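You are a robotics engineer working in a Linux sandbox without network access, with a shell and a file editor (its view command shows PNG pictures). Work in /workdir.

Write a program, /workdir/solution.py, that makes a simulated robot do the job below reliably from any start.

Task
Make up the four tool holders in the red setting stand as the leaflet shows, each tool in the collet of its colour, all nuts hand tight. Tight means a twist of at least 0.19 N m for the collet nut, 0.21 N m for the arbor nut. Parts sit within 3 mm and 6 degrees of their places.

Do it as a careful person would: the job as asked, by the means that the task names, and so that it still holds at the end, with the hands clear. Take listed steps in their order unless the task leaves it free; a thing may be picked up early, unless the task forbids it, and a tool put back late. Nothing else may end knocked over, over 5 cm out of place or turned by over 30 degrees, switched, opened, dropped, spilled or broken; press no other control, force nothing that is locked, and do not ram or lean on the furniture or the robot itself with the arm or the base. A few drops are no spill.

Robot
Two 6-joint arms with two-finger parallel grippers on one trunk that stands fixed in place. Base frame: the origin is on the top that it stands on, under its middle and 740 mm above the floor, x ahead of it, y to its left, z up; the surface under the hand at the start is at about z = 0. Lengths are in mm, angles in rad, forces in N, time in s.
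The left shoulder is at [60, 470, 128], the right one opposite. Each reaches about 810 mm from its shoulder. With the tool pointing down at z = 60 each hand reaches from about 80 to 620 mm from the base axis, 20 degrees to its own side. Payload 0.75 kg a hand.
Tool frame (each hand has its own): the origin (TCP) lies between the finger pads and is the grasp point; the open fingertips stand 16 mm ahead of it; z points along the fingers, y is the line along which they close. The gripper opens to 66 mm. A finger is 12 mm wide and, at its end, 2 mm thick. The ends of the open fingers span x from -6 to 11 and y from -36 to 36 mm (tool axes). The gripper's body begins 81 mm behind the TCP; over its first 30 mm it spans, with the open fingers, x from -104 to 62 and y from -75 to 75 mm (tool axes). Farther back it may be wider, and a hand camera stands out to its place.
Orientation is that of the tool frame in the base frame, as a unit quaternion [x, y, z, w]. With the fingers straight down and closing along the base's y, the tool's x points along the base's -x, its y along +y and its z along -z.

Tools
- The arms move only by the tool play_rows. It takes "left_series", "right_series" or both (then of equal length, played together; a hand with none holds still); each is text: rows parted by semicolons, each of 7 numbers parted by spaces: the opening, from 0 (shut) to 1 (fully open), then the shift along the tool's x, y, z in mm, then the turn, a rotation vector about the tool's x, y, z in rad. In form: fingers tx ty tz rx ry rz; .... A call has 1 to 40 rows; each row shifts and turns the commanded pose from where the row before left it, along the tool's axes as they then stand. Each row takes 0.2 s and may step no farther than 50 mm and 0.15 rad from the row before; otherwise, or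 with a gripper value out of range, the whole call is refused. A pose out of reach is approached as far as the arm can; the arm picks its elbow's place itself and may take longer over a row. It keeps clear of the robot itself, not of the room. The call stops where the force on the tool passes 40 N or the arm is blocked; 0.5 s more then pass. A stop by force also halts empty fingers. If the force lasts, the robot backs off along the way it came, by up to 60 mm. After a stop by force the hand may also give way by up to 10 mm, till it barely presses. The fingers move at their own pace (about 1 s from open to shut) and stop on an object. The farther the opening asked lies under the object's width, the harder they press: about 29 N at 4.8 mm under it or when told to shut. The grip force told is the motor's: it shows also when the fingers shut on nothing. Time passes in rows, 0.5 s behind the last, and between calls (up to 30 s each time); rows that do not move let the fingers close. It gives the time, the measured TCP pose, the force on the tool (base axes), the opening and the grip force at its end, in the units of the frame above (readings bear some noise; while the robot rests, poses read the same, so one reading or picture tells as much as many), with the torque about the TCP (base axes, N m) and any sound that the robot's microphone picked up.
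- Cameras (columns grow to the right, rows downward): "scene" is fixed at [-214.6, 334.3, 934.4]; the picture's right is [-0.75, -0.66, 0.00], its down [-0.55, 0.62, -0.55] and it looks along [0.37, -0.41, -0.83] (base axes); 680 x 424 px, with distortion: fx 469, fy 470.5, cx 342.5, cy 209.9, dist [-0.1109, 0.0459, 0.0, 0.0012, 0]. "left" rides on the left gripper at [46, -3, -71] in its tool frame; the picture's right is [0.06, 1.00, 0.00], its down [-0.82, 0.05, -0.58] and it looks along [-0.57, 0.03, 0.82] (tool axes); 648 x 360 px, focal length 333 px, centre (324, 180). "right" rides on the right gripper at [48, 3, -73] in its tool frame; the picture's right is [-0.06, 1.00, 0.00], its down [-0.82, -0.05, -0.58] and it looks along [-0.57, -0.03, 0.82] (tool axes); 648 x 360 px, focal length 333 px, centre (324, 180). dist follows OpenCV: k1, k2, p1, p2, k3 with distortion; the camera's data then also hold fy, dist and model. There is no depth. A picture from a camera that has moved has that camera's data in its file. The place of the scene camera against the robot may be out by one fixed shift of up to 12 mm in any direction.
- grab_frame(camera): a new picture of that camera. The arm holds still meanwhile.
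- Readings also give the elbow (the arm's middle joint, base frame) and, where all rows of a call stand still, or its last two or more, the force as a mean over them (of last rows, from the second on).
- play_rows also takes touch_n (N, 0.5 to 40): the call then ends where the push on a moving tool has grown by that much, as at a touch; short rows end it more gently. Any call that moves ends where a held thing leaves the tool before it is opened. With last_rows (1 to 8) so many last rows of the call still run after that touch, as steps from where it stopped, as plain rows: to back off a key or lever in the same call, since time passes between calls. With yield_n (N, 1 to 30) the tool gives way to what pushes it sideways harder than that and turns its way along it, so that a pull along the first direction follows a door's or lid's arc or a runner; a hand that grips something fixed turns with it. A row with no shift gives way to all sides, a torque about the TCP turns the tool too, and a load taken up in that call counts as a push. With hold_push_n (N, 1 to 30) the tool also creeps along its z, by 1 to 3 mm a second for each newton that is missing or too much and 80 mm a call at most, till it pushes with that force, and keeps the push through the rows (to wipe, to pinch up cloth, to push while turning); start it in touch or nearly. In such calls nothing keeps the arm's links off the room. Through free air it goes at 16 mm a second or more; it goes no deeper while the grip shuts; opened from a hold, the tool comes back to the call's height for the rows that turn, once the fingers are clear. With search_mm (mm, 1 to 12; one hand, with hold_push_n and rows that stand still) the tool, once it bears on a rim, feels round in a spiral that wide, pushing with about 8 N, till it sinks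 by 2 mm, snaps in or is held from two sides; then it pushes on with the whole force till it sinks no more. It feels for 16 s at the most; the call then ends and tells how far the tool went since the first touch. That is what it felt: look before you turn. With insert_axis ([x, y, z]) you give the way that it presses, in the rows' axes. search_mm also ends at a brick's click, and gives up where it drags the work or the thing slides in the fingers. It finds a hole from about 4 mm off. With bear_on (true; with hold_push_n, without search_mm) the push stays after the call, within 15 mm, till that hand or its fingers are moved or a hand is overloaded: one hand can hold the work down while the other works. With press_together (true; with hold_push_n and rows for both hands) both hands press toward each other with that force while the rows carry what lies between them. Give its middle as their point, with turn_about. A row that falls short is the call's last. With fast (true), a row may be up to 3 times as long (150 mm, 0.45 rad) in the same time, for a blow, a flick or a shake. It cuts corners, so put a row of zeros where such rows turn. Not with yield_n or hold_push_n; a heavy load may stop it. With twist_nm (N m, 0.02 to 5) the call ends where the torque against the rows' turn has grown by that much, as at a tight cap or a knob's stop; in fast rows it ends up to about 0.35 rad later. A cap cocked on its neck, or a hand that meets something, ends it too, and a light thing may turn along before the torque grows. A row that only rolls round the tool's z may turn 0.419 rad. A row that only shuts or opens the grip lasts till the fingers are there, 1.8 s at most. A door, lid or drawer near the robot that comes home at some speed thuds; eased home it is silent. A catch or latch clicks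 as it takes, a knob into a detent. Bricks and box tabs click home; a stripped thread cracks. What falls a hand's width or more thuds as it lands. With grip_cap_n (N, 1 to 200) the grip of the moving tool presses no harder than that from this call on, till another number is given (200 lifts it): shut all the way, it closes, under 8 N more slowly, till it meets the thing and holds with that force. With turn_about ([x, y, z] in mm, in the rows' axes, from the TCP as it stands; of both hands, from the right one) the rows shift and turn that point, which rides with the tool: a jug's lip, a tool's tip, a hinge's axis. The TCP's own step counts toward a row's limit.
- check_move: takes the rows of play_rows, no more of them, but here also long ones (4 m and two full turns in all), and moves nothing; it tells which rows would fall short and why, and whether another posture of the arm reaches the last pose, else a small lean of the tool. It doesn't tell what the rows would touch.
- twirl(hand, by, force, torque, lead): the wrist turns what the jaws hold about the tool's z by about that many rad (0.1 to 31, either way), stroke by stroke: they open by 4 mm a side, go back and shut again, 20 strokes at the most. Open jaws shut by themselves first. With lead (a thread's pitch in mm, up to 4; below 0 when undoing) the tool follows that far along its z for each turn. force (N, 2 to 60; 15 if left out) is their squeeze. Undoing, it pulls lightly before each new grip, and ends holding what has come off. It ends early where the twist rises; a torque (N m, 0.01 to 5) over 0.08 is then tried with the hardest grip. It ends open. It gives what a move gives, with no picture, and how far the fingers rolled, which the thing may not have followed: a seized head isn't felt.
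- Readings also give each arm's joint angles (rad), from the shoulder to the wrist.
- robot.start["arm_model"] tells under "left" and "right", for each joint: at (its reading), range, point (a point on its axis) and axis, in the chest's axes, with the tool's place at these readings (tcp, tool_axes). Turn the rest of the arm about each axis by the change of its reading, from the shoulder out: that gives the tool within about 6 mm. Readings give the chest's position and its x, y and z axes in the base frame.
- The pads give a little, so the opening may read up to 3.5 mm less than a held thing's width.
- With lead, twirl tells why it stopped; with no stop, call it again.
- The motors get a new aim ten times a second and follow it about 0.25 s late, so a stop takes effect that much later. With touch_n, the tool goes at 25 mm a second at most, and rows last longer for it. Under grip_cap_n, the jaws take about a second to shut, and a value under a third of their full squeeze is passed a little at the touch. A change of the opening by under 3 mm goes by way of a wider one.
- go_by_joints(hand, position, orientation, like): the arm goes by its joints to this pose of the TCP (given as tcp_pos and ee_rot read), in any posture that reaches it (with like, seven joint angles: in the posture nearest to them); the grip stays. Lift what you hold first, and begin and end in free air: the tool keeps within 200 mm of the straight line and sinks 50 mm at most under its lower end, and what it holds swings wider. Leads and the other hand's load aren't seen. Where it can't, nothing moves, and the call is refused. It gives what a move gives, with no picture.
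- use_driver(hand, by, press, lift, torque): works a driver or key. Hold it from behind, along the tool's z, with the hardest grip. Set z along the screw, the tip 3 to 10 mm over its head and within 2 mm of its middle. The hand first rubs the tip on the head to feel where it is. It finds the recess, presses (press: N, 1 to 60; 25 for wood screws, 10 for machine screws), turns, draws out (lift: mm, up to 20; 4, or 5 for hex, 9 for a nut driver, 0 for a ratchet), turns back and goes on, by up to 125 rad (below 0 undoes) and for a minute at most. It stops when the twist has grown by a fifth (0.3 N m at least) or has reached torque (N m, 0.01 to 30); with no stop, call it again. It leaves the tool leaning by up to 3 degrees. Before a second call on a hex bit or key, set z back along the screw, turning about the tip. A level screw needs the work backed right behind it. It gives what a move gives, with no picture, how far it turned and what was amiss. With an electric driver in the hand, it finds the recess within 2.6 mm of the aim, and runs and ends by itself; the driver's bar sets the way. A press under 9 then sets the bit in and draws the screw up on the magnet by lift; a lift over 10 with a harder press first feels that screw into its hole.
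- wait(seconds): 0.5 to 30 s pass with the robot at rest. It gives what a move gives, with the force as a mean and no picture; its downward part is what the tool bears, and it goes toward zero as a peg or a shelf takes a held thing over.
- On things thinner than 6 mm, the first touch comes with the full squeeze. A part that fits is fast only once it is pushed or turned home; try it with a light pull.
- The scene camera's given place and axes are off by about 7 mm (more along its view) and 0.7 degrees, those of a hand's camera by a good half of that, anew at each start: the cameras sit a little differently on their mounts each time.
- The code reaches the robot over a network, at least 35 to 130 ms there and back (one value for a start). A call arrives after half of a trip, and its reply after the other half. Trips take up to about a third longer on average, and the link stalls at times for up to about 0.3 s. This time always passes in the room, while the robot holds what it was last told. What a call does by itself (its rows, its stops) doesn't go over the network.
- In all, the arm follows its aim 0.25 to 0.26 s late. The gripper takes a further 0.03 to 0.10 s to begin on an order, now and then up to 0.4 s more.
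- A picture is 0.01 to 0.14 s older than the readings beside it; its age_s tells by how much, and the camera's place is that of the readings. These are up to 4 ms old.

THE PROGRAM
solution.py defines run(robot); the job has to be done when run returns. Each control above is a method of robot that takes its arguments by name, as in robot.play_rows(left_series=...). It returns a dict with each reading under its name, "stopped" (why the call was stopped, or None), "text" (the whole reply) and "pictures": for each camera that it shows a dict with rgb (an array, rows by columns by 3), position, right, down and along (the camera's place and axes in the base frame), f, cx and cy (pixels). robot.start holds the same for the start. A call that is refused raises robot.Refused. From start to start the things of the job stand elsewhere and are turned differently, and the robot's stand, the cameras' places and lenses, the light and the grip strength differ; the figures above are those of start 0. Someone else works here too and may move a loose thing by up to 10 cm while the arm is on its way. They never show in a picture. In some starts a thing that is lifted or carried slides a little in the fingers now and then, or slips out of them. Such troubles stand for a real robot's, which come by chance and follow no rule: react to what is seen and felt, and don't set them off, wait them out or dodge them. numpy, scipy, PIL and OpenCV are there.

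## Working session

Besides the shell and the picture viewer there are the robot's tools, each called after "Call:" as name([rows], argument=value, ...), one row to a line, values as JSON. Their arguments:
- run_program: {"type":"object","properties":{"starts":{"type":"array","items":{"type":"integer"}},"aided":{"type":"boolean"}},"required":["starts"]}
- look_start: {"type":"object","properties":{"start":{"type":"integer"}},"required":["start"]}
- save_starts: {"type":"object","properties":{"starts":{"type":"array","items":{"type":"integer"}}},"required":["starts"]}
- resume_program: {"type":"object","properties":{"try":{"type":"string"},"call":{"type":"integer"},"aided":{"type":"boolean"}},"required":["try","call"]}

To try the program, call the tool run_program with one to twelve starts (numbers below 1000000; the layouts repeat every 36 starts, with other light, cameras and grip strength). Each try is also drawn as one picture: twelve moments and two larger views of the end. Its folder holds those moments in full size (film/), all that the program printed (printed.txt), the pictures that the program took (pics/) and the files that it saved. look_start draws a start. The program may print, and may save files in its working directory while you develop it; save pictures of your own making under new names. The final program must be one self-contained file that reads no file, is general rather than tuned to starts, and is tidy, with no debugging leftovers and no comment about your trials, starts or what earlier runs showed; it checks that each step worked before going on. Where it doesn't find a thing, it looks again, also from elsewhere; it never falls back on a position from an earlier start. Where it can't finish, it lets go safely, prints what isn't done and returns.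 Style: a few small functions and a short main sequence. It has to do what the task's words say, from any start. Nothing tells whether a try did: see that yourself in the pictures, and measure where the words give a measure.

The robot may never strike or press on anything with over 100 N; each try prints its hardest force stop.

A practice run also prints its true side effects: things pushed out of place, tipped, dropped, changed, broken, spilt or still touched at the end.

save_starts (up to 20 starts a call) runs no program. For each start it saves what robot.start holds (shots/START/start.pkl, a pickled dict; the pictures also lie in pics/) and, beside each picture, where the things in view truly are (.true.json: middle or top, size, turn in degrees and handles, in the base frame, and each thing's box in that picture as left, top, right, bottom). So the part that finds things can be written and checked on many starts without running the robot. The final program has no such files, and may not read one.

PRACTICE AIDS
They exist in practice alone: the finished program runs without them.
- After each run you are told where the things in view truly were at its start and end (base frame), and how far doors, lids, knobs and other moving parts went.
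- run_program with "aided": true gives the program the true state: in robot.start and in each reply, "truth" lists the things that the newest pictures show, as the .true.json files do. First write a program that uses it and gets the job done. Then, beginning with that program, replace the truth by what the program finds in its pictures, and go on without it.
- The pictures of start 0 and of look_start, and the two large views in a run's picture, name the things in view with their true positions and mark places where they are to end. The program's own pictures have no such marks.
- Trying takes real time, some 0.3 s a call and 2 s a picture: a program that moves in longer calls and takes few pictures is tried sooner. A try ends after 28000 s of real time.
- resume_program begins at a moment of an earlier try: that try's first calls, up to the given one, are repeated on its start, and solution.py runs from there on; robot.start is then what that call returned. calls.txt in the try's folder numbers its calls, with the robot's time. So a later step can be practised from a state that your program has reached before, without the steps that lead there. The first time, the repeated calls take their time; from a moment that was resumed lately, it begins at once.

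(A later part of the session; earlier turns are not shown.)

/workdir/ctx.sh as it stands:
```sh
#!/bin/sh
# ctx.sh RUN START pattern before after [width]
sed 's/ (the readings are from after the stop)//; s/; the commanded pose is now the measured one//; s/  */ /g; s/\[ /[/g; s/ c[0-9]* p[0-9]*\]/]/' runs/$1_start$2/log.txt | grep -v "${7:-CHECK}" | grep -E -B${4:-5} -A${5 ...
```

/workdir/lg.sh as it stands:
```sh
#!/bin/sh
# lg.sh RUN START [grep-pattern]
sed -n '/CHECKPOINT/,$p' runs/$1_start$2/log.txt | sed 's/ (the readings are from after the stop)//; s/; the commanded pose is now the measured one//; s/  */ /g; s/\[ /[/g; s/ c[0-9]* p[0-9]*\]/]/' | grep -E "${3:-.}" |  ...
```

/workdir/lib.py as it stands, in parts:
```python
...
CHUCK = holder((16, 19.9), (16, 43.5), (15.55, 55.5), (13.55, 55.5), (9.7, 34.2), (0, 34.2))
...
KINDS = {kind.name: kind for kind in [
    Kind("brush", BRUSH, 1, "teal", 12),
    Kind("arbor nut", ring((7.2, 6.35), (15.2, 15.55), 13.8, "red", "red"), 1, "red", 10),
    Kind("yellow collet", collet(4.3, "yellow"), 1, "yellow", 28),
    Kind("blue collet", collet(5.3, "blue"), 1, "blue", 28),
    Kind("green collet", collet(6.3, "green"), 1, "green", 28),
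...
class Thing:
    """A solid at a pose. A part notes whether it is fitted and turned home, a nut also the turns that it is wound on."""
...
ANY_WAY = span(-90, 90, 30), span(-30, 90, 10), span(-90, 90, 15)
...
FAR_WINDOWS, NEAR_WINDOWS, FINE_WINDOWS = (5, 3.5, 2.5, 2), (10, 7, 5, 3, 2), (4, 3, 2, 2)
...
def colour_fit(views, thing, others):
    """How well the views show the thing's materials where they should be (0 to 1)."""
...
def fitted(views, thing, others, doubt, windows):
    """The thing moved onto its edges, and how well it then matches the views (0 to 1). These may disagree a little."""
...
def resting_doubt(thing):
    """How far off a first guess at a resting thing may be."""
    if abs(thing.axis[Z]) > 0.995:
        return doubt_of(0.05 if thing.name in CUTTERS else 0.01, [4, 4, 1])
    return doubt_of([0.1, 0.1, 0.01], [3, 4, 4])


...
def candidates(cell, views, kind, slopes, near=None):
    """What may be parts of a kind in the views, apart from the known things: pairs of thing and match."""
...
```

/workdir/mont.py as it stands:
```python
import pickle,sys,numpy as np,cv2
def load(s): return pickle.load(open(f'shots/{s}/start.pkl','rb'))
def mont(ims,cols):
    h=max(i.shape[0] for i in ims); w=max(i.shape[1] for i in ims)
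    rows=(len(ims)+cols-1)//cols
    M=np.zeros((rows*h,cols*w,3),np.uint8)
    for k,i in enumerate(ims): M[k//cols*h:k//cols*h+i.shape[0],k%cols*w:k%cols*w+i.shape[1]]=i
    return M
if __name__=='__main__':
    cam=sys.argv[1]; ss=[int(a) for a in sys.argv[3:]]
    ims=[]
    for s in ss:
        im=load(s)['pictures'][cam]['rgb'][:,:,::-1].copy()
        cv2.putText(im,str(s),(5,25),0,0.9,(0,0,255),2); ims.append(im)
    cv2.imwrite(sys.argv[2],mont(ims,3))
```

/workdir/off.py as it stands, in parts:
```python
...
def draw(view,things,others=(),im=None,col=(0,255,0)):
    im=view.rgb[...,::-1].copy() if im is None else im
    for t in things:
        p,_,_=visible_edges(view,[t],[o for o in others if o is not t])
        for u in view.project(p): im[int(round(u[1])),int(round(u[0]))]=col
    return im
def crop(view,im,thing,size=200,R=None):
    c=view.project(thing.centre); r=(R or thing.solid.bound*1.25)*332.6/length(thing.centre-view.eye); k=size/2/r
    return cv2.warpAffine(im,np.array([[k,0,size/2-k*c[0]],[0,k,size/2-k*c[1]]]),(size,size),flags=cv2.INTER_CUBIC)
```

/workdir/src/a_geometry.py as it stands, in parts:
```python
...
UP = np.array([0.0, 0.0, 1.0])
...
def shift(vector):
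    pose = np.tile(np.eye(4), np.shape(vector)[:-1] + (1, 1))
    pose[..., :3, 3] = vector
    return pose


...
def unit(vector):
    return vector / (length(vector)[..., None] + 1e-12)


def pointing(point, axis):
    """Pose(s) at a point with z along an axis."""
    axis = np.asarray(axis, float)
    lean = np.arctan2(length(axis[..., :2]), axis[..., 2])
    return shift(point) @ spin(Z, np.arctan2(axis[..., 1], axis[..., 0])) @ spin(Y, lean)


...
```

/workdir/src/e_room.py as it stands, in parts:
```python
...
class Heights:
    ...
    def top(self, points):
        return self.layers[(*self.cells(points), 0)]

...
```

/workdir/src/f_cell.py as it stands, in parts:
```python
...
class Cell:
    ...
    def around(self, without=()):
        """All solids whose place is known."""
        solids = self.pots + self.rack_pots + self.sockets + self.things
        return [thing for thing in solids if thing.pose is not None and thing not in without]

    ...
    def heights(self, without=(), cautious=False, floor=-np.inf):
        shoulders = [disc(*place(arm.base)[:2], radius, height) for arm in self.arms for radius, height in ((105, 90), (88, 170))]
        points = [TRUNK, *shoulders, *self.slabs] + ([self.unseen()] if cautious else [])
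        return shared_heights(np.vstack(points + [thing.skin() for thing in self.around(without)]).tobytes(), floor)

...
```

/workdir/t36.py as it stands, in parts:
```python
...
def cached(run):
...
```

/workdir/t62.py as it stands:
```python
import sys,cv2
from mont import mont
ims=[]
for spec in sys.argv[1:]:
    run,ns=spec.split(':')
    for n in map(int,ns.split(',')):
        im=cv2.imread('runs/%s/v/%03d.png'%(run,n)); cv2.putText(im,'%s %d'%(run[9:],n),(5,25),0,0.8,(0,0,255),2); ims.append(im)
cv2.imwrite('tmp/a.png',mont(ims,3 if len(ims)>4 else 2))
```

```bash
cd /workdir && ./ctx.sh 029 38 "at 52 N" 24 24 230; grep -n "c162[0-6]\]" runs/029_start38/held.txt | cut -c1-200; grep -E "^162[0-7] " runs/029_start38/calls.txt | cut -c1-200
```

```text
[1543.6] stroke, wound 2.60 False [-1.62 -0.79 20.43] gap 30.2
[1545.5] released [-2.09 -1.22 20.15]
[1545.5] TRUE arbor nut [295.0, -48.0, 170.0] yaw -93.0 tilt 0 [163.0, 177.0]
[1551.4] settle 3 [-0.08 -0.8 0.26]
[1552.4] gripped arbor nut right h 20 tilt 0 gap 30.2
[1559.4] stroke, wound 3.49 False [-0.14 -0.1 17.94] gap 30.2
[1561.2] released [-0.67 0.19 19.87]
[1561.2] TRUE arbor nut [295.0, -48.0, 168.0] yaw -55.0 tilt 0 [161.0, 175.0]
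[1565.5] settle 1 [-0.34 -0.46 -0.13]
[1566.8] gripped arbor nut right h 20 tilt 0 gap 31.1
[1573.9] stroke, wound 4.38 False [-0.24 0.08 17.67] gap 31.1
[1575.6] released [0.28 -0.22 19. ]
[1575.6] TRUE arbor nut [295.0, -48.0, 167.0] yaw -15.0 tilt 0 [160.0, 174.0]
[1579.8] settle 1 [0.04 0.16 -1.6 ]
[1581.0] gripped arbor nut right h 20 tilt 0 gap 30.4
[1588.1] stroke, wound 5.27 False [-1.05 -0.54 17.37] gap 30.1
[1589.8] released [-0.05 -0.01 19.46]
[1589.8] TRUE arbor nut [295.0, -48.0, 165.0] yaw 28.0 tilt 0 [158.0, 172.0]
[1594.2] settle 1 [-0.29 0.79 0.96]
[1595.7] gripped arbor nut right h 20 tilt 0 gap 30.3
[1603.2] CALL play_rows ['twist_nm'] stopped stopped in row 26 (right hand): the torque grew by the amount asked | F[1.4, 6.1, 2.5] T[-0.06, 0.01, -0.01] gap 16.3
[1603.2] stroke, wound 6.05 True [-8.51 11.69 21.91] gap 16.3
[1605.1] released [-9. 9.94 20.77]
[1605.1] TRUE arbor nut [295.0, -48.0, 164.0] yaw 145.0 tilt 0 [157.0, 171.0]
[1607.2] CALL play_rows [] stopped stopped in row 8 (right hand): the force on the tool passed its limit at 52 N | F[3.7, 2.1, 1.4] T[0.04, 0.03, -0.01] gap 43.9
[1613.4] settle 7 [0.61 0.41 0.46]
[1614.4] gripped arbor nut right h 20 tilt 0 gap 30.8
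[1629.3] tighten [0. 0.11 0.11 0.11 0.03 0.09 0.11 0.07 0.11 0.05 0.08 0.08 0.09 0.06 0.12 0.09] gap 30.7
[1631.0] TRUE arbor nut [295.0, -47.0, 164.0] yaw 174.0 tilt 0 [157.0, 171.0]
[1636.9] settle 4 [-0.39 0.62 0.76]
[1637.9] gripped arbor nut right h 20 tilt 0 gap 30.1
[1640.2] CALL play_rows ['twist_nm'] stopped stopped in row 3 (right hand): the torque grew by the amount asked | F[0.8, 1.5, 0.7] T[0.07, 0.07, -0.14] gap 30.2
[1640.2] stroke, wound 6.12 True [-0.12 0.29 20.6 ] gap 30.2
[1642.0] released [-0.47 0.48 20.6 ]
[1642.0] TRUE arbor nut [295.0, -47.0, 164.0] yaw 150.0 tilt 0 [157.0, 171.0]
[1643.8] settle 1 [-0.32 -0.07 -1.34]
[1644.8] gripped arbor nut right h 20 tilt 0 gap 30.6
[1659.7] tighten [0. 0.1 0.28 0.32 0.32 0.25 0.22 0.17 0.05 0.14 0.17 0.22 0.29 0.37 0.33 0.33] gap 30.2
[1661.5] TRUE arbor nut [295.0, -47.0, 164.0] yaw 146.0 tilt 0 [157.0, 171.0]
[1665.6] look arbor nut pic [157] match 0.69 [0.54 0.32 -0.41] at [301.14 -47.19 156.59] [0. -0. 1.]
[1665.6] TRUE arbor nut [295.0, -47.0, 164.0] yaw 146.0 tilt 0 [157.0, 171.0]
[1665.6] SEAT arbor nut [1.47 1.07 -0.41] tilt 0.1
[1665.6] DONE arbor nut 3
[1669.1] END cpu 162 rss 821
1620 1595.8 s check_move
1621 1596.5 s play_rows
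1622 1603.2 s play_rows
1623 1603.9 s play_rows
1624 1605.1 s play_rows
1625 1607.2 s play_rows
1626 1607.3 s check_move
1627 1608.3 s play_rows
```

```bash
cd /workdir && ./ctx.sh 029 30 "TROUBLE the arbor does not" 14 14 200 "CHECK\|settle"; echo; ./ctx.sh 029 42 "TROUBLE the chuck cannot" 9 8 200 "CHECK\|settle"
```

```text
[486.1] TRUE collet chuck [295.0, 57.0, 77.0] yaw 90.0 tilt 0 [14.0, 140.0]
[486.1] SEAT chuck [-0.17 0.83 -1.48] tilt 2.3
[486.1] DONE chuck 0
[495.3] look arbor pic [64] match 0.41 [0.53 1.94 0.13] at [172.03 308.84 22.45] [0.23 -0.97 -0.01]
[495.3] TRUE brush arbor [173.0, 299.0, 22.0] yaw 102.0 tilt 90 [0.0, 43.0]
[495.3] PLAN arbor cost 21.9 take 10.0 from [173.57 302.38 22.38] to [115.3 -65.3 22.75] [0.71 -0.71 0. ]
[500.6] look arbor pic [65] match 0.38 [0.01 -0.49 0.07] at [172.11 308.37 22.56] [0.22 -0.98 -0.02]
[500.6] look arbor pic [64, 65] match 0.39 [-0.44 -0.31 -0.03] at [171.62 308.54 22.4 ] [0.23 -0.97 -0.01]
[504.8] gripped arbor left h 10 tilt 90 gap 45.3
[506.6] load arbor pic 66 share 0.62 gap 45.3 [-0.06 0.32 0.11 -1.12 0.37 1.92]
[506.6] believed [174.88 303.57 77.94] tilt 90.6
[506.6] TRUE brush arbor [175.0, 301.0, 78.0] yaw 17.0 tilt 90 [57.0, 100.0]
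[518.3] wider 0.22 -> 0.25
[518.3] load arbor pic 67 share 0.22 gap 45.3 [-0. 11.67 0.16 0.75 0.1 0.74]
[518.3] TROUBLE the arbor does not show in the hand
[530.3] wider 0.24 -> 0.28
[530.3] load arbor pic 68 share 0.24 gap 45.3 [-0.01 8.05 -0.3 0.04 -0.05 0.09]
[530.3] TROUBLE in recover the arbor does not show in the hand
[553.6] SEARCH arbor
[557.1] follow up arbor 0.50 [152.65 140.8 21.99]
[564.1] found arbor 0.43 [151.68 144.96 20.89] [0.01 -1. -0. ]
[578.2] look arbor pic [72] match 0.59 [0.59 -0.57 1.43] at [152.17 151.04 22.36] [0.01 -1. -0.01]
[578.2] TRUE brush arbor [152.0, 143.0, 22.0] yaw 91.0 tilt 90 [0.0, 43.0]
[578.2] PLAN arbor cost 8.9 take 7.0 from [152.26 144.39 22.33] to [295.08 -196.14 99. ] [0. 0. 1.]
[581.5] look arbor pic [72, 73] match 0.61 [0.1 0.04 -0.06] at [152.29 151.08 22.25] [0.01 -1. 0. ]
[588.6] gripped arbor right h 10 tilt -50 gap 45.1
[590.4] load arbor pic 74 share 0.56 gap 45.1 [0.01 0.1 -0.01 -0.11 -0.22 -0.43]
[590.4] believed [154.21 149.57 80.62] tilt 90.8
[590.4] TRUE brush arbor [153.0, 148.0, 81.0] yaw 84.0 tilt 91 [58.0, 104.0]

[491.5] TRUE collet chuck [309.0, 292.0, 23.0] yaw -106.0 tilt 88 [-10.0, 55.0]
[491.5] PLAN chuck cost 31.1 take 13.3 from [299.66 294.35 23.11] to [114.87 75.13 22.75] [-0.71 0.71 0. ]
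[496.1] look chuck pic [66] match 0.43 [-1.13 -1.67 -0.7 ] at [291.46 294.25 22.62] [-0.98 0.22 0.03]
[496.1] look chuck pic [65, 66] match 0.38 [-0.27 -0.32 -0.27] at [292.28 295.42 22.99] [-0.98 0.19 0.02]
[499.7] gripped chuck left h -16 tilt 105 gap 27.5
[501.5] wider 0.15 -> 0.41
[501.5] load chuck pic 67 share 0.41 gap 24.5 [0.43 47.46 0.88 -7.5 0.06 -5.91]
[501.5] believed [302.67 292.86 84.37] tilt 134.4
[501.5] TRUE collet chuck [305.0, 295.0, 75.0] yaw -70.0 tilt 141 [7.0, 143.0]
[501.5] TROUBLE the chuck cannot be given as it is held
[509.6] TROUBLE in recover there is no place for the chuck
[525.0] SEARCH chuck
[528.7] follow up chuck 0.23 [420.75 31.82 24.07]
[604.5] follow up chuck 0.10 [259.7 347.94 90.05]
[667.8] follow up chuck 0.21 [306.22 400.36 89.99]
[674.6] found chuck 0.22 [339.37 380.87 56.04] [0.42 0.28 0.87]
[681.4] look chuck pic [99] match 0.13 [-4.3 0.73 0.16] at [338.27 383.54 62.41] [0.44 0.27 0.86]
[684.5] look chuck pic [100] match 0.03 [-4.9 6.25 0.15] at [337.36 389.32 62.47] [0.4 0.3 0.87]
--
[1173.9] TRUE collet chuck [425.0, 68.0, 21.0] yaw 162.0 tilt 82 [-10.0, 53.0]
[1173.9] PLAN chuck cost 36.8 take 19.1 from [415.73 69.38 20.55] to [114.87 75.13 22.75] [-0.71 0.71 0. ]
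[1179.1] look chuck pic [195] match 0.38 [-0.06 0.38 0.36] at [417.8 76.61 21.99] [0.29 0.94 0.15]
[1179.1] look chuck pic [194, 195] match 0.36 [0.22 1.02 0.58] at [418.1 77.26 22.06] [0.3 0.95 0.13]
[1184.2] gripped chuck left h -16 tilt 105 gap 28.0
[1186.0] wider 0.16 -> 0.36
[1186.0] load chuck pic 196 share 0.36 gap 24.7 [-0.29 56.19 -0.51 -1.08 -0.03 -6.11]
[1186.0] believed [414.4 62.79 76.46] tilt 138.4
[1186.0] TRUE collet chuck [428.0, 76.0, 72.0] yaw 158.0 tilt 138 [9.0, 135.0]
[1186.0] TROUBLE the chuck cannot be given as it is held
[1194.0] TROUBLE in recover there is no place for the chuck
[1213.8] SEARCH chuck
[1216.2] follow up chuck 0.46 [363.25 131.32 21.6 ]
[1226.0] found chuck 0.37 [355. 116.85 20.94] [0.5 0.86 0. ]
[1238.6] look chuck pic [200] match 0.40 [0.27 -0.24 2.03] at [359.02 122.8 22.77] [0.52 0.86 -0.03]
[1238.6] TRUE collet chuck [364.0, 114.0, 23.0] yaw 149.0 tilt 90 [-6.0, 51.0]
[1238.6] PLAN chuck cost 5.9 take 3.7 from [355.27 116.6 22.97] to [235.67 208.3 99. ] [0. 0. 1.]
[1243.4] look chuck pic [201] match 0.49 [0.89 -0.65 -0.38] at [359.82 122.21 22.52] [0.5 0.86 -0.01]
```

```bash
cd /workdir && ./lg.sh 029 42 . 170 | grep -v "CHECK\|settle" | awk '{t=substr($1,2)+0} t>=509 && t<=1174' | head -70; grep -E "^\[ ?5[012][0-9]\." runs/029_start42/held.txt | cut -c1-170 | awk 'NR%2==0' | head -20
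```

```text
[509.6] TROUBLE in recover there is no place for the chuck
[525.0] SEARCH chuck
[528.7] follow up chuck 0.23 [420.75 31.82 24.07]
[604.5] follow up chuck 0.10 [259.7 347.94 90.05]
[667.8] follow up chuck 0.21 [306.22 400.36 89.99]
[674.6] found chuck 0.22 [339.37 380.87 56.04] [0.42 0.28 0.87]
[681.4] look chuck pic [99] match 0.13 [-4.3 0.73 0.16] at [338.27 383.54 62.41] [0.44 0.27 0.86]
[684.5] look chuck pic [100] match 0.03 [-4.9 6.25 0.15] at [337.36 389.32 62.47] [0.4 0.3 0.87]
[688.6] look chuck pic [101] match 0.00 [-1.68 -0.59 -0.07] at [340.67 382.29 62.27] [0.41 0.28 0.87]
[688.6] TRUE collet chuck [245.0, 122.0, 77.0] yaw 90.0 tilt 0 [14.0, 140.0]
[688.6] SEARCH chuck
[688.6] follow up chuck 0.08 [252. 416.27 24.7 ]
[701.7] follow up chuck 0.19 [335.65 395.97 26.29]
[716.5] follow up chuck 0.14 [214.49 400.27 89.99]
[725.7] follow up chuck 0.08 [252.74 325.51 21.95]
[782.7] follow up chuck 0.48 [421.71 35.44 24.4 ]
[795.0] found chuck 0.40 [422.37 17.69 21.97] [0.05 0.97 0.24]
[795.0] TROUBLE the chuck was not where it had been
[805.8] look chuck pic [126] match 0.43 [0.33 -0.16 0.56] at [423.02 24.58 24.19] [0.04 0.97 0.23]
[805.8] TRUE collet chuck [429.0, 15.0, 20.0] yaw 176.0 tilt 76 [-17.0, 58.0]
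[805.8] SHOVE chuck right cost 4.4 [-35.04 76.89 0. ] tool [420.29 -58.06 26. ] [0.39 0. -0.92]
[825.2] TRUE collet chuck [425.0, 68.0, 21.0] yaw 162.0 tilt 82 [-10.0, 53.0]
[825.2] SEARCH chuck
[832.8] follow up chuck 0.25 [418.88 91.77 25.65]
[861.8] follow up chuck 0.21 [261.07 325.03 23.14]
[966.3] follow up chuck 0.18 [301.04 -241.02 50.35]
[1043.0] SEARCH chuck
[1057.6] follow up chuck 0.31 [415.02 93.49 24.48]
[1085.7] follow up chuck 0.10 [367.1 -300.31 48.83]
[1095.4] follow up chuck 0.05 [265.38 317.77 26.24]
[1161.1] follow up chuck 0.17 [446.29 94.48 24.92]
[1167.5] found chuck 0.23 [421.9 72.56 20.69] [0.11 0.96 0.25]
[1173.9] look chuck pic [194] match 0.25 [-6.16 -3.18 -0.14] at [417.69 76.24 21.87] [0.27 0.95 0.18]
[1173.9] TRUE collet chuck [425.0, 68.0, 21.0] yaw 162.0 tilt 82 [-10.0, 53.0]
[1173.9] PLAN chuck cost 36.8 take 19.1 from [415.73 69.38 20.55] to [114.87 75.13 22.75] [-0.71 0.71 0. ]
[ 507.8 c411] play_rows chuck [303.2 292.4  85.7] 134.6 true ([306.0, 295.0, 77.0], 141) gap 24.5 F [0.5, 0.3, -6.1]
[ 512.4 c415] play_rows chuck [303.8 292.3 185.9] 134.3 true ([306.0, 294.0, 177.0], 141) gap 24.5 F [-0.3, -1.1, -5.8]
[ 515.9 c420] play_rows chuck [345.2  80.5 129.1] 153.2 true ([348.0, 81.0, 118.0], 161) gap 24.5 F [0.8, -0.4, -2.1]
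[ 518.2 c424] play_rows chuck [344.5  79.9 100.3] 153.3 true ([348.0, 81.0, 89.0], 161) gap 24.5 F [0.8, -0.7, -2.4]
[ 520.4 c428] play_rows chuck [345.3  79.5  75.2] 153.6 true ([349.0, 81.0, 64.0], 160) gap 24.5 F [0.1, 0.0, 3.0]
[ 522.3 c431] play_rows chuck [352.6  76.   73.2] 155.7 true ([355.0, 77.0, 63.0], 154) gap 24.4 F [-0.3, -0.3, -5.1]
```

```bash
cd /workdir && grep -E "follow up chuck 0.(23|25|31|17)" runs/029_start42/log.txt | cut -c1-100; cat t77.py; cat src/c_vision.py
```

```text
[ 528.7 c442 p70] follow up chuck 0.23 [420.75  31.82  24.07]
[ 832.8 c710 p128] follow up chuck 0.25 [418.88  91.77  25.65]
[1057.6 c906 p172] follow up chuck 0.31 [415.02  93.49  24.48]
[1161.1 c1004 p192] follow up chuck 0.17 [446.29  94.48  24.92]
# rescoring of the follow-up benchmark with the present lib
from t36 import *
import multiprocessing as mp
R=pickle.load(open('tmp/follow.pkl','rb'))
def work(run):
    cell,sv,views=cached(run); out=[]
    for r,n,name,pt,there,C in R:
        if r!=run: continue
        for pose,m,lab in C:
            if m>0.2 or lab=='T':
                t=Thing(name,KINDS[name].solid,pose); out.append((run,n,name,m,lab,fitted(views[n:n+2],t,cell.around(),resting_doubt(t),FAR_WINDOWS)[1]))
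    return out
if __name__=='__main__':
    F=sum(mp.Pool(2).map(work,sorted({r[0] for r in R}),1),[])
    print('X',[(e[0][4:],e[1],e[2],round(e[5],2)) for e in sorted([e for e in F if e[4] in 'ox'],key=lambda e:-e[5])[:12]])
    T={}
    for e in F:
        if e[4]=='T': T[e[:3]]=max(T.get(e[:3],0),e[5])
    print('T',[(k[2],round(v,2)) for k,v in sorted(T.items(),key=lambda e:e[1])[:24]],len(T))
# ---------------------------------------------------------------- pictures

WIDTH, HEIGHT = 648, 360
# Outline of a finger as its camera sees it: tool x, y beyond half the opening, z.
FINGER_OUTLINE = np.array([[18.5, 27.8, -40], [8.2, 0.3, 16], [-1.5, -0.3, 16], [-21.2, 4.4, -50]])


# Plans of the table have rows along x and columns along y.
PLAN_CORNER, PLAN_SHAPE, PLAN_CELL = np.array([-120.0, -860.0]), (440, 820), 2.0


def plan_cells(points):
    index = np.clip(np.round((points[..., :2] - PLAN_CORNER) / PLAN_CELL), 0, np.array(PLAN_SHAPE) - 1).astype(int)
    return index[..., 0], index[..., 1]


def plan_points(marked, height):
    """The marked cells of a plan as points on a level."""
    cells = np.argwhere(marked)
    return np.c_[cells * PLAN_CELL + PLAN_CORNER, np.full(len(cells), height)]


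def likeness(hsv, material):
    """How well colours fit materials (by number), from 0 to 1."""
    hue, tolerance, pale, rich, dim, bright = np.moveaxis(LOOKS[material], -1, 0)
    h, s, v = np.moveaxis(hsv, -1, 0)
    margin = np.minimum((tolerance - np.abs((h - hue + 180) % 360 - 180)) / 8, np.minimum(s - pale, rich - s) / 0.2)
    return np.clip(0.5 + np.minimum(margin, np.minimum(v - dim, bright - v) / 0.2), 0, 1)


def sample(image, pixels):
    """Values of a picture between its pixels; these come as a table of rows and columns."""
    return cv2.remap(image, pixels.astype(np.float32), None, cv2.INTER_LINEAR, borderMode=cv2.BORDER_REPLICATE)


class View:
    """A hand camera's picture. Its pose follows the arm's calibration."""

    def __init__(self, arm, rgb, reading, gap):
        self.arm, self.rgb, self.reading, self.gap = arm, rgb, reading, gap
        self.update()

    def update(self):
        self.tool = self.arm.tool_at(self.reading + self.arm.offsets)
        self.pose = self.tool @ self.arm.mount
        self.eye = place(self.pose)
        self.free = self.arm.lens.between_fingers(self.arm.mount, self.gap)

    def project(self, points):
        return self.arm.lens.project((points - self.eye) @ self.pose[:3, :3])

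    def rays(self, pixels):
        return self.arm.lens.rays(pixels) @ self.pose[:3, :3].T

    def on_level(self, pixels, height):
        rays = self.rays(pixels)
        return self.eye + rays * ((height - self.eye[Z]) / np.minimum(rays[..., 2:], -0.01))

    def shows(self, pixels):
        return lookup(self.free, pixels)

    def hsv(self, colours):
        return cv2.cvtColor((colours / self.arm.lens.grey).astype(np.float32), cv2.COLOR_RGB2HSV)

    def mask(self, material):
        return likeness(self.hsv(self.rgb), NAMES.index(material))

    @cached_property
    def grain(self):
        """For each pixel the direction across the edges near it, as a doubled angle."""
        image = np.sqrt(cv2.GaussianBlur(self.rgb, (0, 0), 0.7) / self.arm.lens.grey).astype(np.float32)
        dx, dy = cv2.Sobel(image, -1, 1, 0, scale=1 / 8), cv2.Sobel(image, -1, 0, 1, scale=1 / 8)
        energy = (dx * dx + dy * dy).sum(2, keepdims=True) + 0.03 ** 2
        return self.softened(np.dstack([(dx * dx - dy * dy).sum(2), 2 * (dx * dy).sum(2)]) / energy)

    def softened(self, image):
        return np.atleast_3d(cv2.GaussianBlur(image.astype(np.float32), (0, 0), 1.2)) * self.free[..., None]

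    def plan(self, image, height):
        """A picture of this view, laid onto a level; zero where it is not seen or too far off."""
        lens = self.arm.lens
        level = np.array([[0, PLAN_CELL, PLAN_CORNER[X]], [PLAN_CELL, 0, PLAN_CORNER[Y]], [0, 0, height], [0, 0, 1]])
        onto = np.array([[lens.focal, 0, lens.centre[0]], [0, lens.focal, lens.centre[1]], [0, 0, 1]]) @ inverse(self.pose)[:3] @ level
        plan = cv2.warpPerspective(image.astype(np.float32), onto, PLAN_SHAPE[::-1], flags=cv2.INTER_LINEAR | cv2.WARP_INVERSE_MAP)
        rows, columns = np.ogrid[:PLAN_SHAPE[0], :PLAN_SHAPE[1]]
        below = (self.eye[:2] - PLAN_CORNER) / PLAN_CELL
        near = (rows - below[X]) ** 2 + (columns - below[Y]) ** 2 < (1.6 * (self.eye[Z] - height) / PLAN_CELL) ** 2
        return plan * (near & (onto[2, 0] * columns + onto[2, 1] * rows + onto[2, 2] > 0))


def lookup(mask, pixels):
    """A picture mask at pixels; those outside take the values of its border."""
    column, row = np.moveaxis(np.clip(np.round(pixels), 0, [WIDTH - 1, HEIGHT - 1]).astype(int), -1, 0)
    return mask[row, column]


class Lens:
    def __init__(self, picture):
        self.focal = picture["f"]
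        self.centre = np.array([picture["cx"], picture["cy"]]) - 0.5
        self.grey = np.full(3, 170.0)

    def project(self, points):
        depth = points[..., 2:]
        return np.where(depth > 5, points[..., :2] / np.maximum(depth, 5) * self.focal + self.centre, -1e4)

    def rays(self, pixels):
        flat = (pixels - self.centre) / self.focal
        return unit(np.concatenate([flat, np.ones_like(flat[..., :1])], -1))

    def finger_corners(self, mount, gap, side):
        return self.project(carried(inverse(mount), (FINGER_OUTLINE + [0, gap / 2, 0]) * [1, side, 1]))

    def between_fingers(self, mount, gap):
        """The part of the picture that the fingers leave free."""
        free = np.zeros((HEIGHT, WIDTH), np.uint8)
        free[3:-3, 3:-3] = 1
        for side in (-1, 1):
            outer, upper, lower, inner = self.finger_corners(mount, gap, side)
            wedge = np.array([upper + 900 * unit(outer - upper), upper, lower, lower + 900 * unit(inner - lower)], np.int32)
            cv2.fillPoly(free, [wedge], 0)
            cv2.polylines(free, [wedge], True, 0, 9)
        return free.astype(bool)

    def balance(self, views):
        """Takes the table's grey as the measure of colour and brightness."""
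        colours = np.vstack([view.rgb[::4, ::4][view.free[::4, ::4]] for view in views]).astype(float)
        plain = colours[(np.ptp(colours, axis=1) < 0.25 * colours.max(1)) & (colours.max(1) > 70)]
        self.grey = np.median(plain, axis=0)


def visible_edges(view, things, others):
    """Edge points of the things in a view, a step across each (a pixel, or more from close by) and the materials on either side."""
    points, tangents, stretches, owners = [], [], [], []
    for number, thing in enumerate(things):
        eye = carried(inverse(thing.pose), view.eye[None])[0]
        p, t, s = thing.solid.edges(eye, 4 * max(110, length(thing.centre - view.eye)) / view.arm.lens.focal)
        points.append(carried(thing.pose, p))
        tangents.append(t @ thing.pose[:3, :3].T)
        stretches.append(s)
        owners.append(np.full(len(p), number))
    points, tangents, stretches, owners = map(np.concatenate, (points, tangents, stretches, owners))
    pixels = view.project(points)
    across = unit(view.project(points + 0.1 * tangents) - pixels)[:, ::-1] * [1, -1]
    across *= np.maximum(1, 110 / length(points - view.eye))[:, None]
    shown = view.shows(pixels)
    points, stretches, owners, pixels, across = (a[shown] for a in (points, stretches, owners, pixels, across))
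    beside = pixels + np.array([-2.2, -0.3, 0.3, 2.2])[:, None, None] * across
    _, which, stretch, material = (a.reshape(4, -1) for a in first_hits(things + others, view.eye, view.rays(beside).reshape(-1, 3)))
    face = which * 100 + stretch
    borders = ((which[1:3] == owners) & (stretch[1:3, :, None] == stretches).any(2)).any(0) & (face[1] != face[2])
    outline = (which[1] != which[2]) | (material[1] != material[2])
    wide = (face[0] == face[1]) & (face[2] == face[3])
    keep = borders & (wide | outline & (material[0] == material[1]) & (material[2] == material[3]))
    return points[keep], across[keep], material[[0, 3]].T[keep]


def find_edges(view, pixels, across, materials, window):
    """Seeks the picture's edge across each expected one: how far off it lies (pixels) and how sure it is (0 to 1)."""
    steps = np.arange(-window - 2.5, window + 2.6, 0.5)
    line = pixels[:, None] + steps[:, None] * across[:, None]
    along = across[:, None, ::-1] * [1, -1]
    colours = sum(sample(view.rgb, line + k * along).astype(np.float32) for k in (-1, 0, 1)) / 3
    slope = length(colours[:, 2:] - colours[:, :-2]) / view.arm.lens.grey.mean()
    before, peak, after = slope[:, 2:-4], slope[:, 3:-3], slope[:, 4:-2]
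    hsv = view.hsv(colours)
    first, second = likeness(hsv, materials[:, :1]), likeness(hsv, materials[:, 1:])
    distinct = (materials > NAMES.index("steel")) & (materials[:, :1] != materials[:, 1:])
    sure = peak ** 2 / (peak ** 2 + 0.08 ** 2) * (peak >= before) * (peak >= after) * view.shows(line[:, 4:-4])
    sure *= first[:, :-8] * second[:, 8:] * (1 - 0.7 * distinct[:, :1] * first[:, 8:]) * (1 - 0.7 * distinct[:, 1:] * second[:, :-8])
    best = np.arange(len(pixels)), (sure * peak ** 0.3 * np.exp(-0.5 * (steps[4:-4] / window) ** 2)).argmax(1)
    fine = 0.25 * (after - before)[best] / np.maximum(2 * peak - before - after, 1e-6)[best]
    return steps[4:-4][best[1]] + np.clip(fine, -0.25, 0.25), sure[best]


def edge_equations(view, pose, points, across):
    """Pixel positions of points fixed to a pose, and how these move across their edges with the pose's twist."""
    seen = carried(inverse(view.pose) @ pose, points)
    pixels = view.arm.lens.project(seen)
    pull = np.c_[across, -(across * seen[:, :2]).sum(1) / seen[:, 2]] * view.arm.lens.focal / seen[:, 2:]
    pull = pull @ view.pose[:3, :3].T @ pose[:3, :3]
    return pixels, np.c_[np.cross(points, pull), pull]


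def fit_edges(views, things, others, pose, doubt, windows):
    """Moves things, as one body with the given pose, onto their edges in the views.

    The doubt is the covariance of the pose's twist. Returns the new pose, the information that the pictures give
    on it and the share of the expected edges that was found.
    """
    guess, prior = pose, np.linalg.inv(doubt)
    information, share = np.zeros((6, 6)), 0.0
    for window in windows:
        moved = [thing.at(pose @ inverse(guess) @ thing.pose) for thing in things]
        found = []
        for view in views:
            points, across, materials = visible_edges(view, moved, others)
            if len(points):
                pixels = view.project(points)
                off, sure = find_edges(view, pixels, across, materials, window)
                found.append((view, carried(inverse(pose), points), across / length(across)[:, None] ** 2, pixels + off[:, None] * across, sure))
        if sum(len(entry[1]) for entry in found) < 10:
            return guess, np.zeros((6, 6)), 0.0
        for step in range(4):
            misses, slopes = [], []
            for view, points, across, goal, _ in found:
                pixels, slope = edge_equations(view, pose, points, across)
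                misses.append(((goal - pixels) * across).sum(1))
                slopes.append(slope)
            miss, slope, sure = np.concatenate(misses), np.vstack(slopes), np.concatenate([entry[4] for entry in found])
            scale = max(0.5, window / (1 + 1.5 * step))
            weight = sure / (1 + (miss / scale) ** 2) ** 2 / (1 + scale) ** 2
            information = slope.T @ (slope * weight[:, None])
            pull = slope.T @ (weight * miss) - prior @ to_twist(inverse(guess) @ pose)
            pose = pose @ from_twist(np.linalg.solve(information + prior, pull))
        share = np.mean(sure * (np.abs(miss) < 1.2))
    return pose, information, share


def doubt_of(turn, move):
    """Covariance of a twist from the standard errors of its turn and its shift."""
    return np.diag(np.r_[np.broadcast_to(turn, 3), np.broadcast_to(move, 3)].astype(float) ** 2)
```

```bash
cd /workdir && python t62.py 029_start42:70,71,128,129,172,173
```

```text
(no output)
```

View /workdir/tmp/a.png

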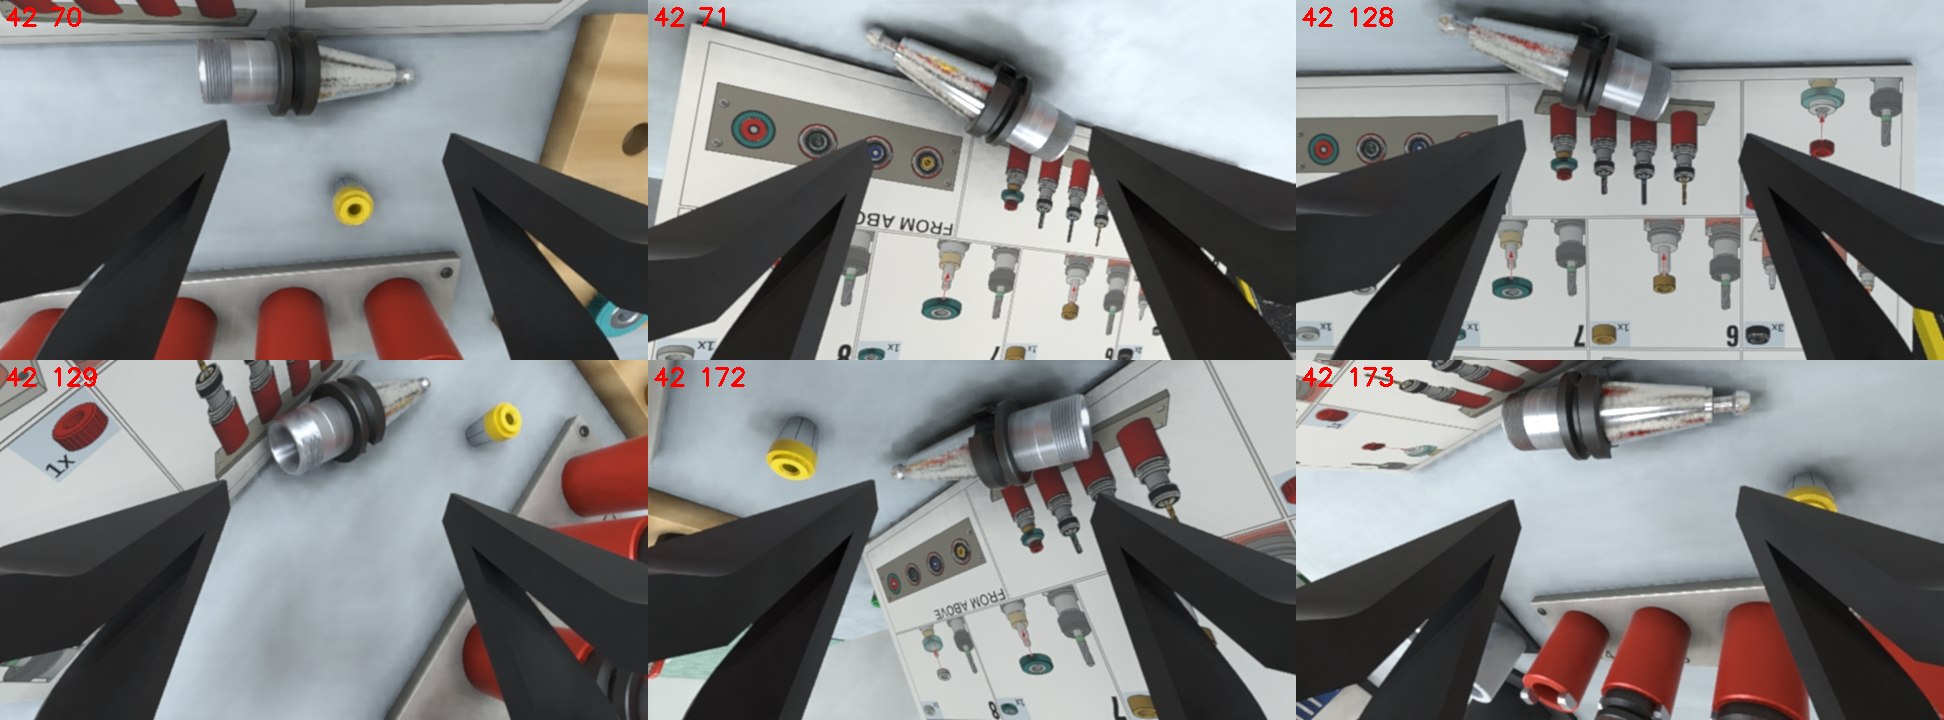

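```bash
cd /workdir && cat src/g_find.py | sed -n 40,95p; cat > t80.py <<'EOF'
from t36 import *
cell,sv,views=cached('029_start42')
H=cell.heights()
print(np.round([[H.top(np.array([x,y,0.])) for x in range(400,460,5)] for y in (20,30,70,80,90)]))
for n,pt in ((70,[420.75,31.82,24.07]),(128,[418.88,91.77,25.65]),(172,[415.02,93.49,24.48])):
    C=candidates(cell,views[n:n+2],KINDS['chuck'],ANY_WAY,np.array(pt))
    print(n,*['%.2f %s %s\n'%(m,t.mark,t.axis) for t,m in C[:4]])
EOF
python t80.py
```

```text
    for yaw in np.radians(span(-30, 30, 0.5)):
        turned = carried(spin(Z, -yaw), points)
        foot = turned[:, X] - np.tan(LEAFLET_LEAN) * turned[:, Z]
        line = np.convolve(np.bincount(np.clip(foot, 0, 999).astype(int), minlength=9), np.ones(5), "same").argmax()
        if np.sum(np.abs(foot - line) < 3) > len(on_sheet):
            on_sheet, best = turned[np.abs(foot - line) < 3], spin(Z, yaw) @ shift([line, 0, 0])
    if len(on_sheet) < 40:
        return None
    across = np.sort(on_sheet[:, Y])
    first = np.argmax(np.searchsorted(across, across + LEAFLET_WIDTH - 20) - np.arange(len(across)))
    across = across[(across >= across[first]) & (across < across[first] + LEAFLET_WIDTH - 20)]
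    cover = grid(span(-4, 230, 3), span(across[-2] - LEAFLET_WIDTH + 5, across[1] + LEAFLET_WIDTH - 5, 3), [0])
    cover[:, Z] = np.clip((cover[:, X] + 4) / np.tan(LEAFLET_LEAN), 6, LEAFLET_HEIGHT)
    return carried(best, cover)


def consensus(views, images, height):
    """The mean of the views' images on a level, steep and near views counting most, and the weight behind it."""
    rows, columns = np.ogrid[:PLAN_SHAPE[0], :PLAN_SHAPE[1]]
    total, weights = 0, 1e-6
    for view, image in zip(views, images):
        below, drop = (view.eye[:2] - PLAN_CORNER) / PLAN_CELL, (view.eye[Z] - height) / PLAN_CELL
        weight = (drop ** 2 / ((rows - below[X]) ** 2 + (columns - below[Y]) ** 2 + drop ** 2)).astype(np.float32) ** 3
        total = total + view.plan(image * view.free, height) * weight
        weights = weights + view.plan(view.free, height) * weight
    return (total / weights).astype(np.float32), weights


def find_board(views):
    """The pose of the wooden board, or None."""
    wood, weight = consensus(views, (view.mask("wood") for view in views), BOARD_TOP)
    gain = ((wood - 0.35) * (weight > 0.02)).astype(np.float32)
    best, best_score = None, 0.2 * BOARD_SIZE.prod() / PLAN_CELL ** 2
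    for yaw in np.radians(span(-44, 44, 1)):
        outline = carried(spin(Z, yaw), np.array([[-1, -1, 0], [1, -1, 0], [1, 1, 0], [-1, 1, 0]]) * np.r_[BOARD_SIZE / 2, 0])
        shape = cv2.fillConvexPoly(np.zeros((181, 181), np.float32), np.round(outline[:, [Y, X]] / PLAN_CELL + 90).astype(np.int32), 1)
        score = cv2.filter2D(gain, -1, shape, borderType=cv2.BORDER_CONSTANT) * BOARD_SIZE.prod() / PLAN_CELL ** 2 / shape.sum()
        if score.max() > best_score:
            best, best_score = shift(plan_points(score == score.max(), 0)[0]) @ spin(Z, yaw), score.max()
    return best


def find_rack(views):
    """The pose of the rack of white pots, or None."""
    bright, weight = consensus(views, (np.minimum(view.hsv(view.rgb)[..., 2], 1.15) * view.mask("white") for view in views), RACK_POT.top)
    radius = np.hypot(*np.ogrid[-20:21, -20:21]) * PLAN_CELL
    bands = [((radius > low) & (radius < high)).astype(np.float32) for low, high in ((10, 15), (19, 25), (29, 35))]
    inner, rim, outer = (cv2.filter2D(bright, -1, band / band.sum()) for band in bands)
    rims = (rim - np.maximum(inner, outer)) * (weight > 0.05)
    places = plan_points((rims > 0.1) & (rims == cv2.dilate(rims, np.ones((3, 3)))), 0)
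    corners = grid([0, RACK_PITCH], [0, RACK_PITCH], [0])
    poses = (shift(places)[:, None] @ spin(Z, circle(240))).reshape(-1, 4, 4)
    scores = np.sort(rims[plan_cells(carried(poses, corners))], 1)[:, 1:].mean(1)
    return poses[scores.argmax()] @ shift([RACK_PITCH / 2, RACK_PITCH / 2, 0]) if np.any(scores > 0.12) else None


[[ 0.  0.  0.  0.  0.  0.  6. 10. 21. 31. 36. 47.]
 [ 0.  0.  0.  0.  0.  0.  6. 10. 21. 31. 36. 47.]
 [ 0.  0.  0.  0.  0.  0.  6. 16. 21. 31. 42. 47.]
 [ 0.  0.  0.  0.  0.  0.  6. 16. 21. 31. 42. 47.]
 [ 0.  0.  0.  0.  0.  0.  6. 16. 21. 31. 42. 47.]]
70 0.17 [423.32  34.32  25.6 ] [-0.1  -0.96 -0.25]
 0.13 [421.99  30.29  23.57] [0.13 0.99 0.02]
 0.12 [427.98  38.95  43.04] [0.09 0.87 0.48]
 0.10 [420.05  25.8   22.51] [ 0.27 -0.96 -0.  ]

128 0.18 [423.62  88.46  24.53] [0.25 0.94 0.24]
 0.16 [422.83  99.63  37.68] [0.33 0.91 0.26]
 0.16 [423.71  88.98  25.45] [-0.23 -0.94 -0.25]
 0.13 [430.33  84.36  38.6 ] [0.19 0.94 0.27]

172 0.20 [421.98  85.88  23.72] [0.25 0.97 0.01]
 0.15 [428.    98.3   22.98] [ 0.46  0.89 -0.02]
 0.13 [427.18  78.43  35.23] [0.52 0.86 0.02]
 0.10 [425.75  84.47  36.59] [ 0.27  0.96 -0.01]
```

```bash
cd /workdir && cat > t81.py <<'EOF'
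from t36 import *
cell,sv,views=cached('029_start42')
ims=[]
for n,pt,ax in ((70,[421.7,30,24.4],[0.05,0.97,0.24]),(128,[423.62,88.46,24.53],[0.25,0.94,0.24]),(172,[423.62,88.46,24.53],[0.25,0.94,0.24])):
    t=Thing('chuck',CHUCK,pointing(np.array(pt),unit(np.array(ax)))@shift(-10*UP))
    s,m=fitted(views[n:n+2],t,cell.around(),resting_doubt(t),FAR_WINDOWS); print(n,'%.2f'%m,s.mark,s.axis,'colour %.2f'%colour_fit(views[n:n+2],s,cell.around()))
    for v in views[n:n+2]:
        s1,m1=fitted([v],t,cell.around(),resting_doubt(t),FAR_WINDOWS); print('   ',v.arm.side,'%.2f'%m1,s1.mark,s1.axis,'colour %.2f'%colour_fit([v],s1,cell.around()),v.reading)
        ims.append(crop(v,draw(v,[s1],im=draw(v,[s],col=(0,0,255))),s,400))
cv2.imwrite('tmp/a.png',mont(ims,3))
EOF
python t81.py
```

```text
70 0.36 [423.64  34.08  24.44] [0.05 0.97 0.24] colour 1.00
    left 0.40 [423.67  33.78  24.01] [0.05 0.97 0.23] colour 1.00 [-0.95  0.61  0.98  0.09  1.26  2.25]
    right 0.34 [422.6   34.46  25.15] [0.07 0.97 0.22] colour 1.00 [ 1.09  0.48  1.33 -0.35  1.    0.75]
128 0.26 [422.83  88.23  24.55] [0.27 0.94 0.21] colour 1.00
    left 0.23 [422.32  89.02  22.79] [0.25 0.95 0.2 ] colour 1.00 [-1.05  0.26  1.64  0.47  0.98 -1.16]
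    left 0.40 [422.35  87.74  24.15] [0.29 0.93 0.2 ] colour 1.00 [-0.51  0.09  2.05 -0.98  0.56 -2.1 ]
172 0.38 [422.69  87.75  23.55] [0.3  0.94 0.16] colour 1.00
    left 0.33 [422.96  88.81  23.87] [0.24 0.95 0.21] colour 1.00 [-0.87  0.13  1.85  0.06  0.62 -0.03]
    right 0.38 [422.83  86.73  24.67] [0.3  0.94 0.18] colour 1.00 [ 0.91  0.73  0.85  0.17  1.23 -1.89]
```

View /workdir/tmp/a.png

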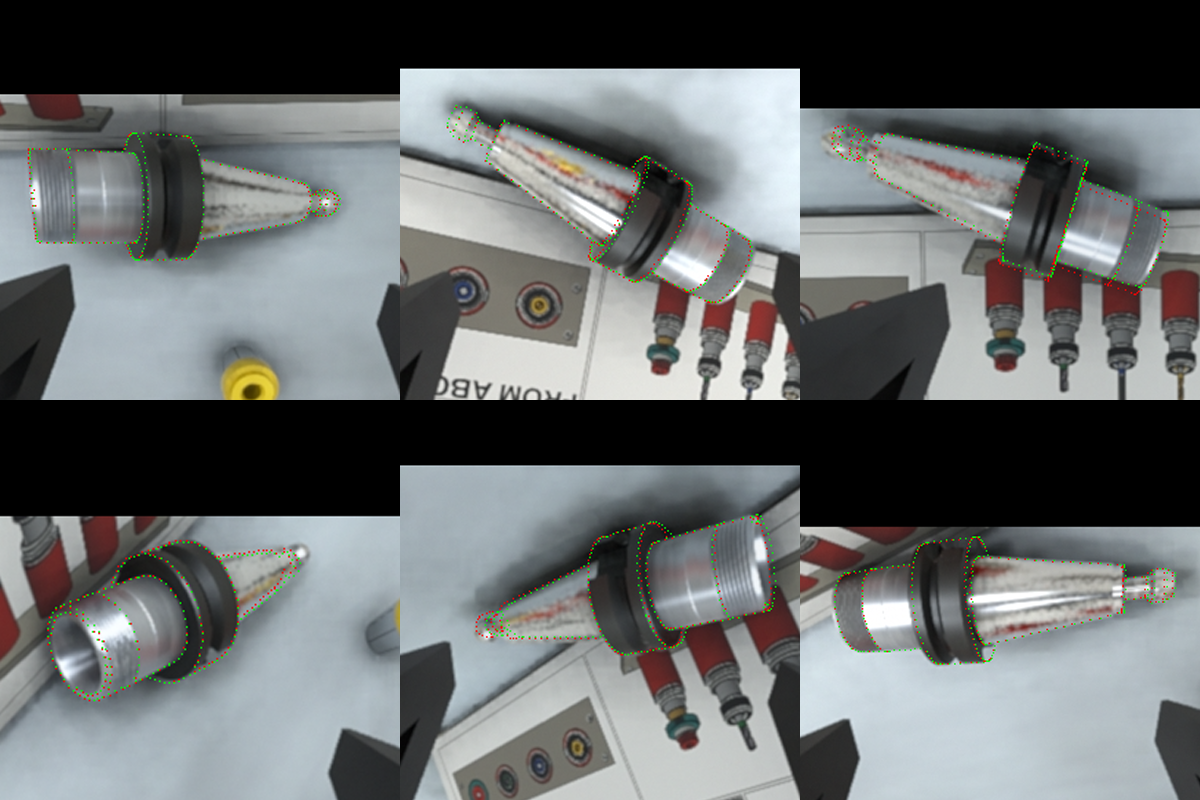

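```bash
cd /workdir && ls t7*.py; cat t75.py
```

```text
t7.py
t70.py
t71.py
t72.py
t73.py
t74.py
t75.py
t76.py
t77.py
t78.py
t79.py
from off import *
D=pickle.load(open('runs/024_start1/self.pkl','rb'))
Q=[];L=[]
for q,t in D:
    if 'every row is in reach' in t: Q.append(q);L.append(0)
    elif re.search(r'fall short: row (1[6-8])[^(]*\(row \d+: the arm would meet',t): Q.append(q);L.append(1)
Q=np.array(Q);L=np.array(L); print(len(D),len(Q),L.sum())
class A: base=shift([0,0,0.])
g=foot_gap(A,link_poses(Q)[1])
for lo,hi in zip([-99,-16,-8,0,8,16,24,32,45],[-16,-8,0,8,16,24,32,45,200]):
    k=(g>=lo)&(g<hi); print(lo,hi,k.sum(),L[k].sum())
pickle.dump((Q,L),open('tmp/self.pkl','wb'))
```

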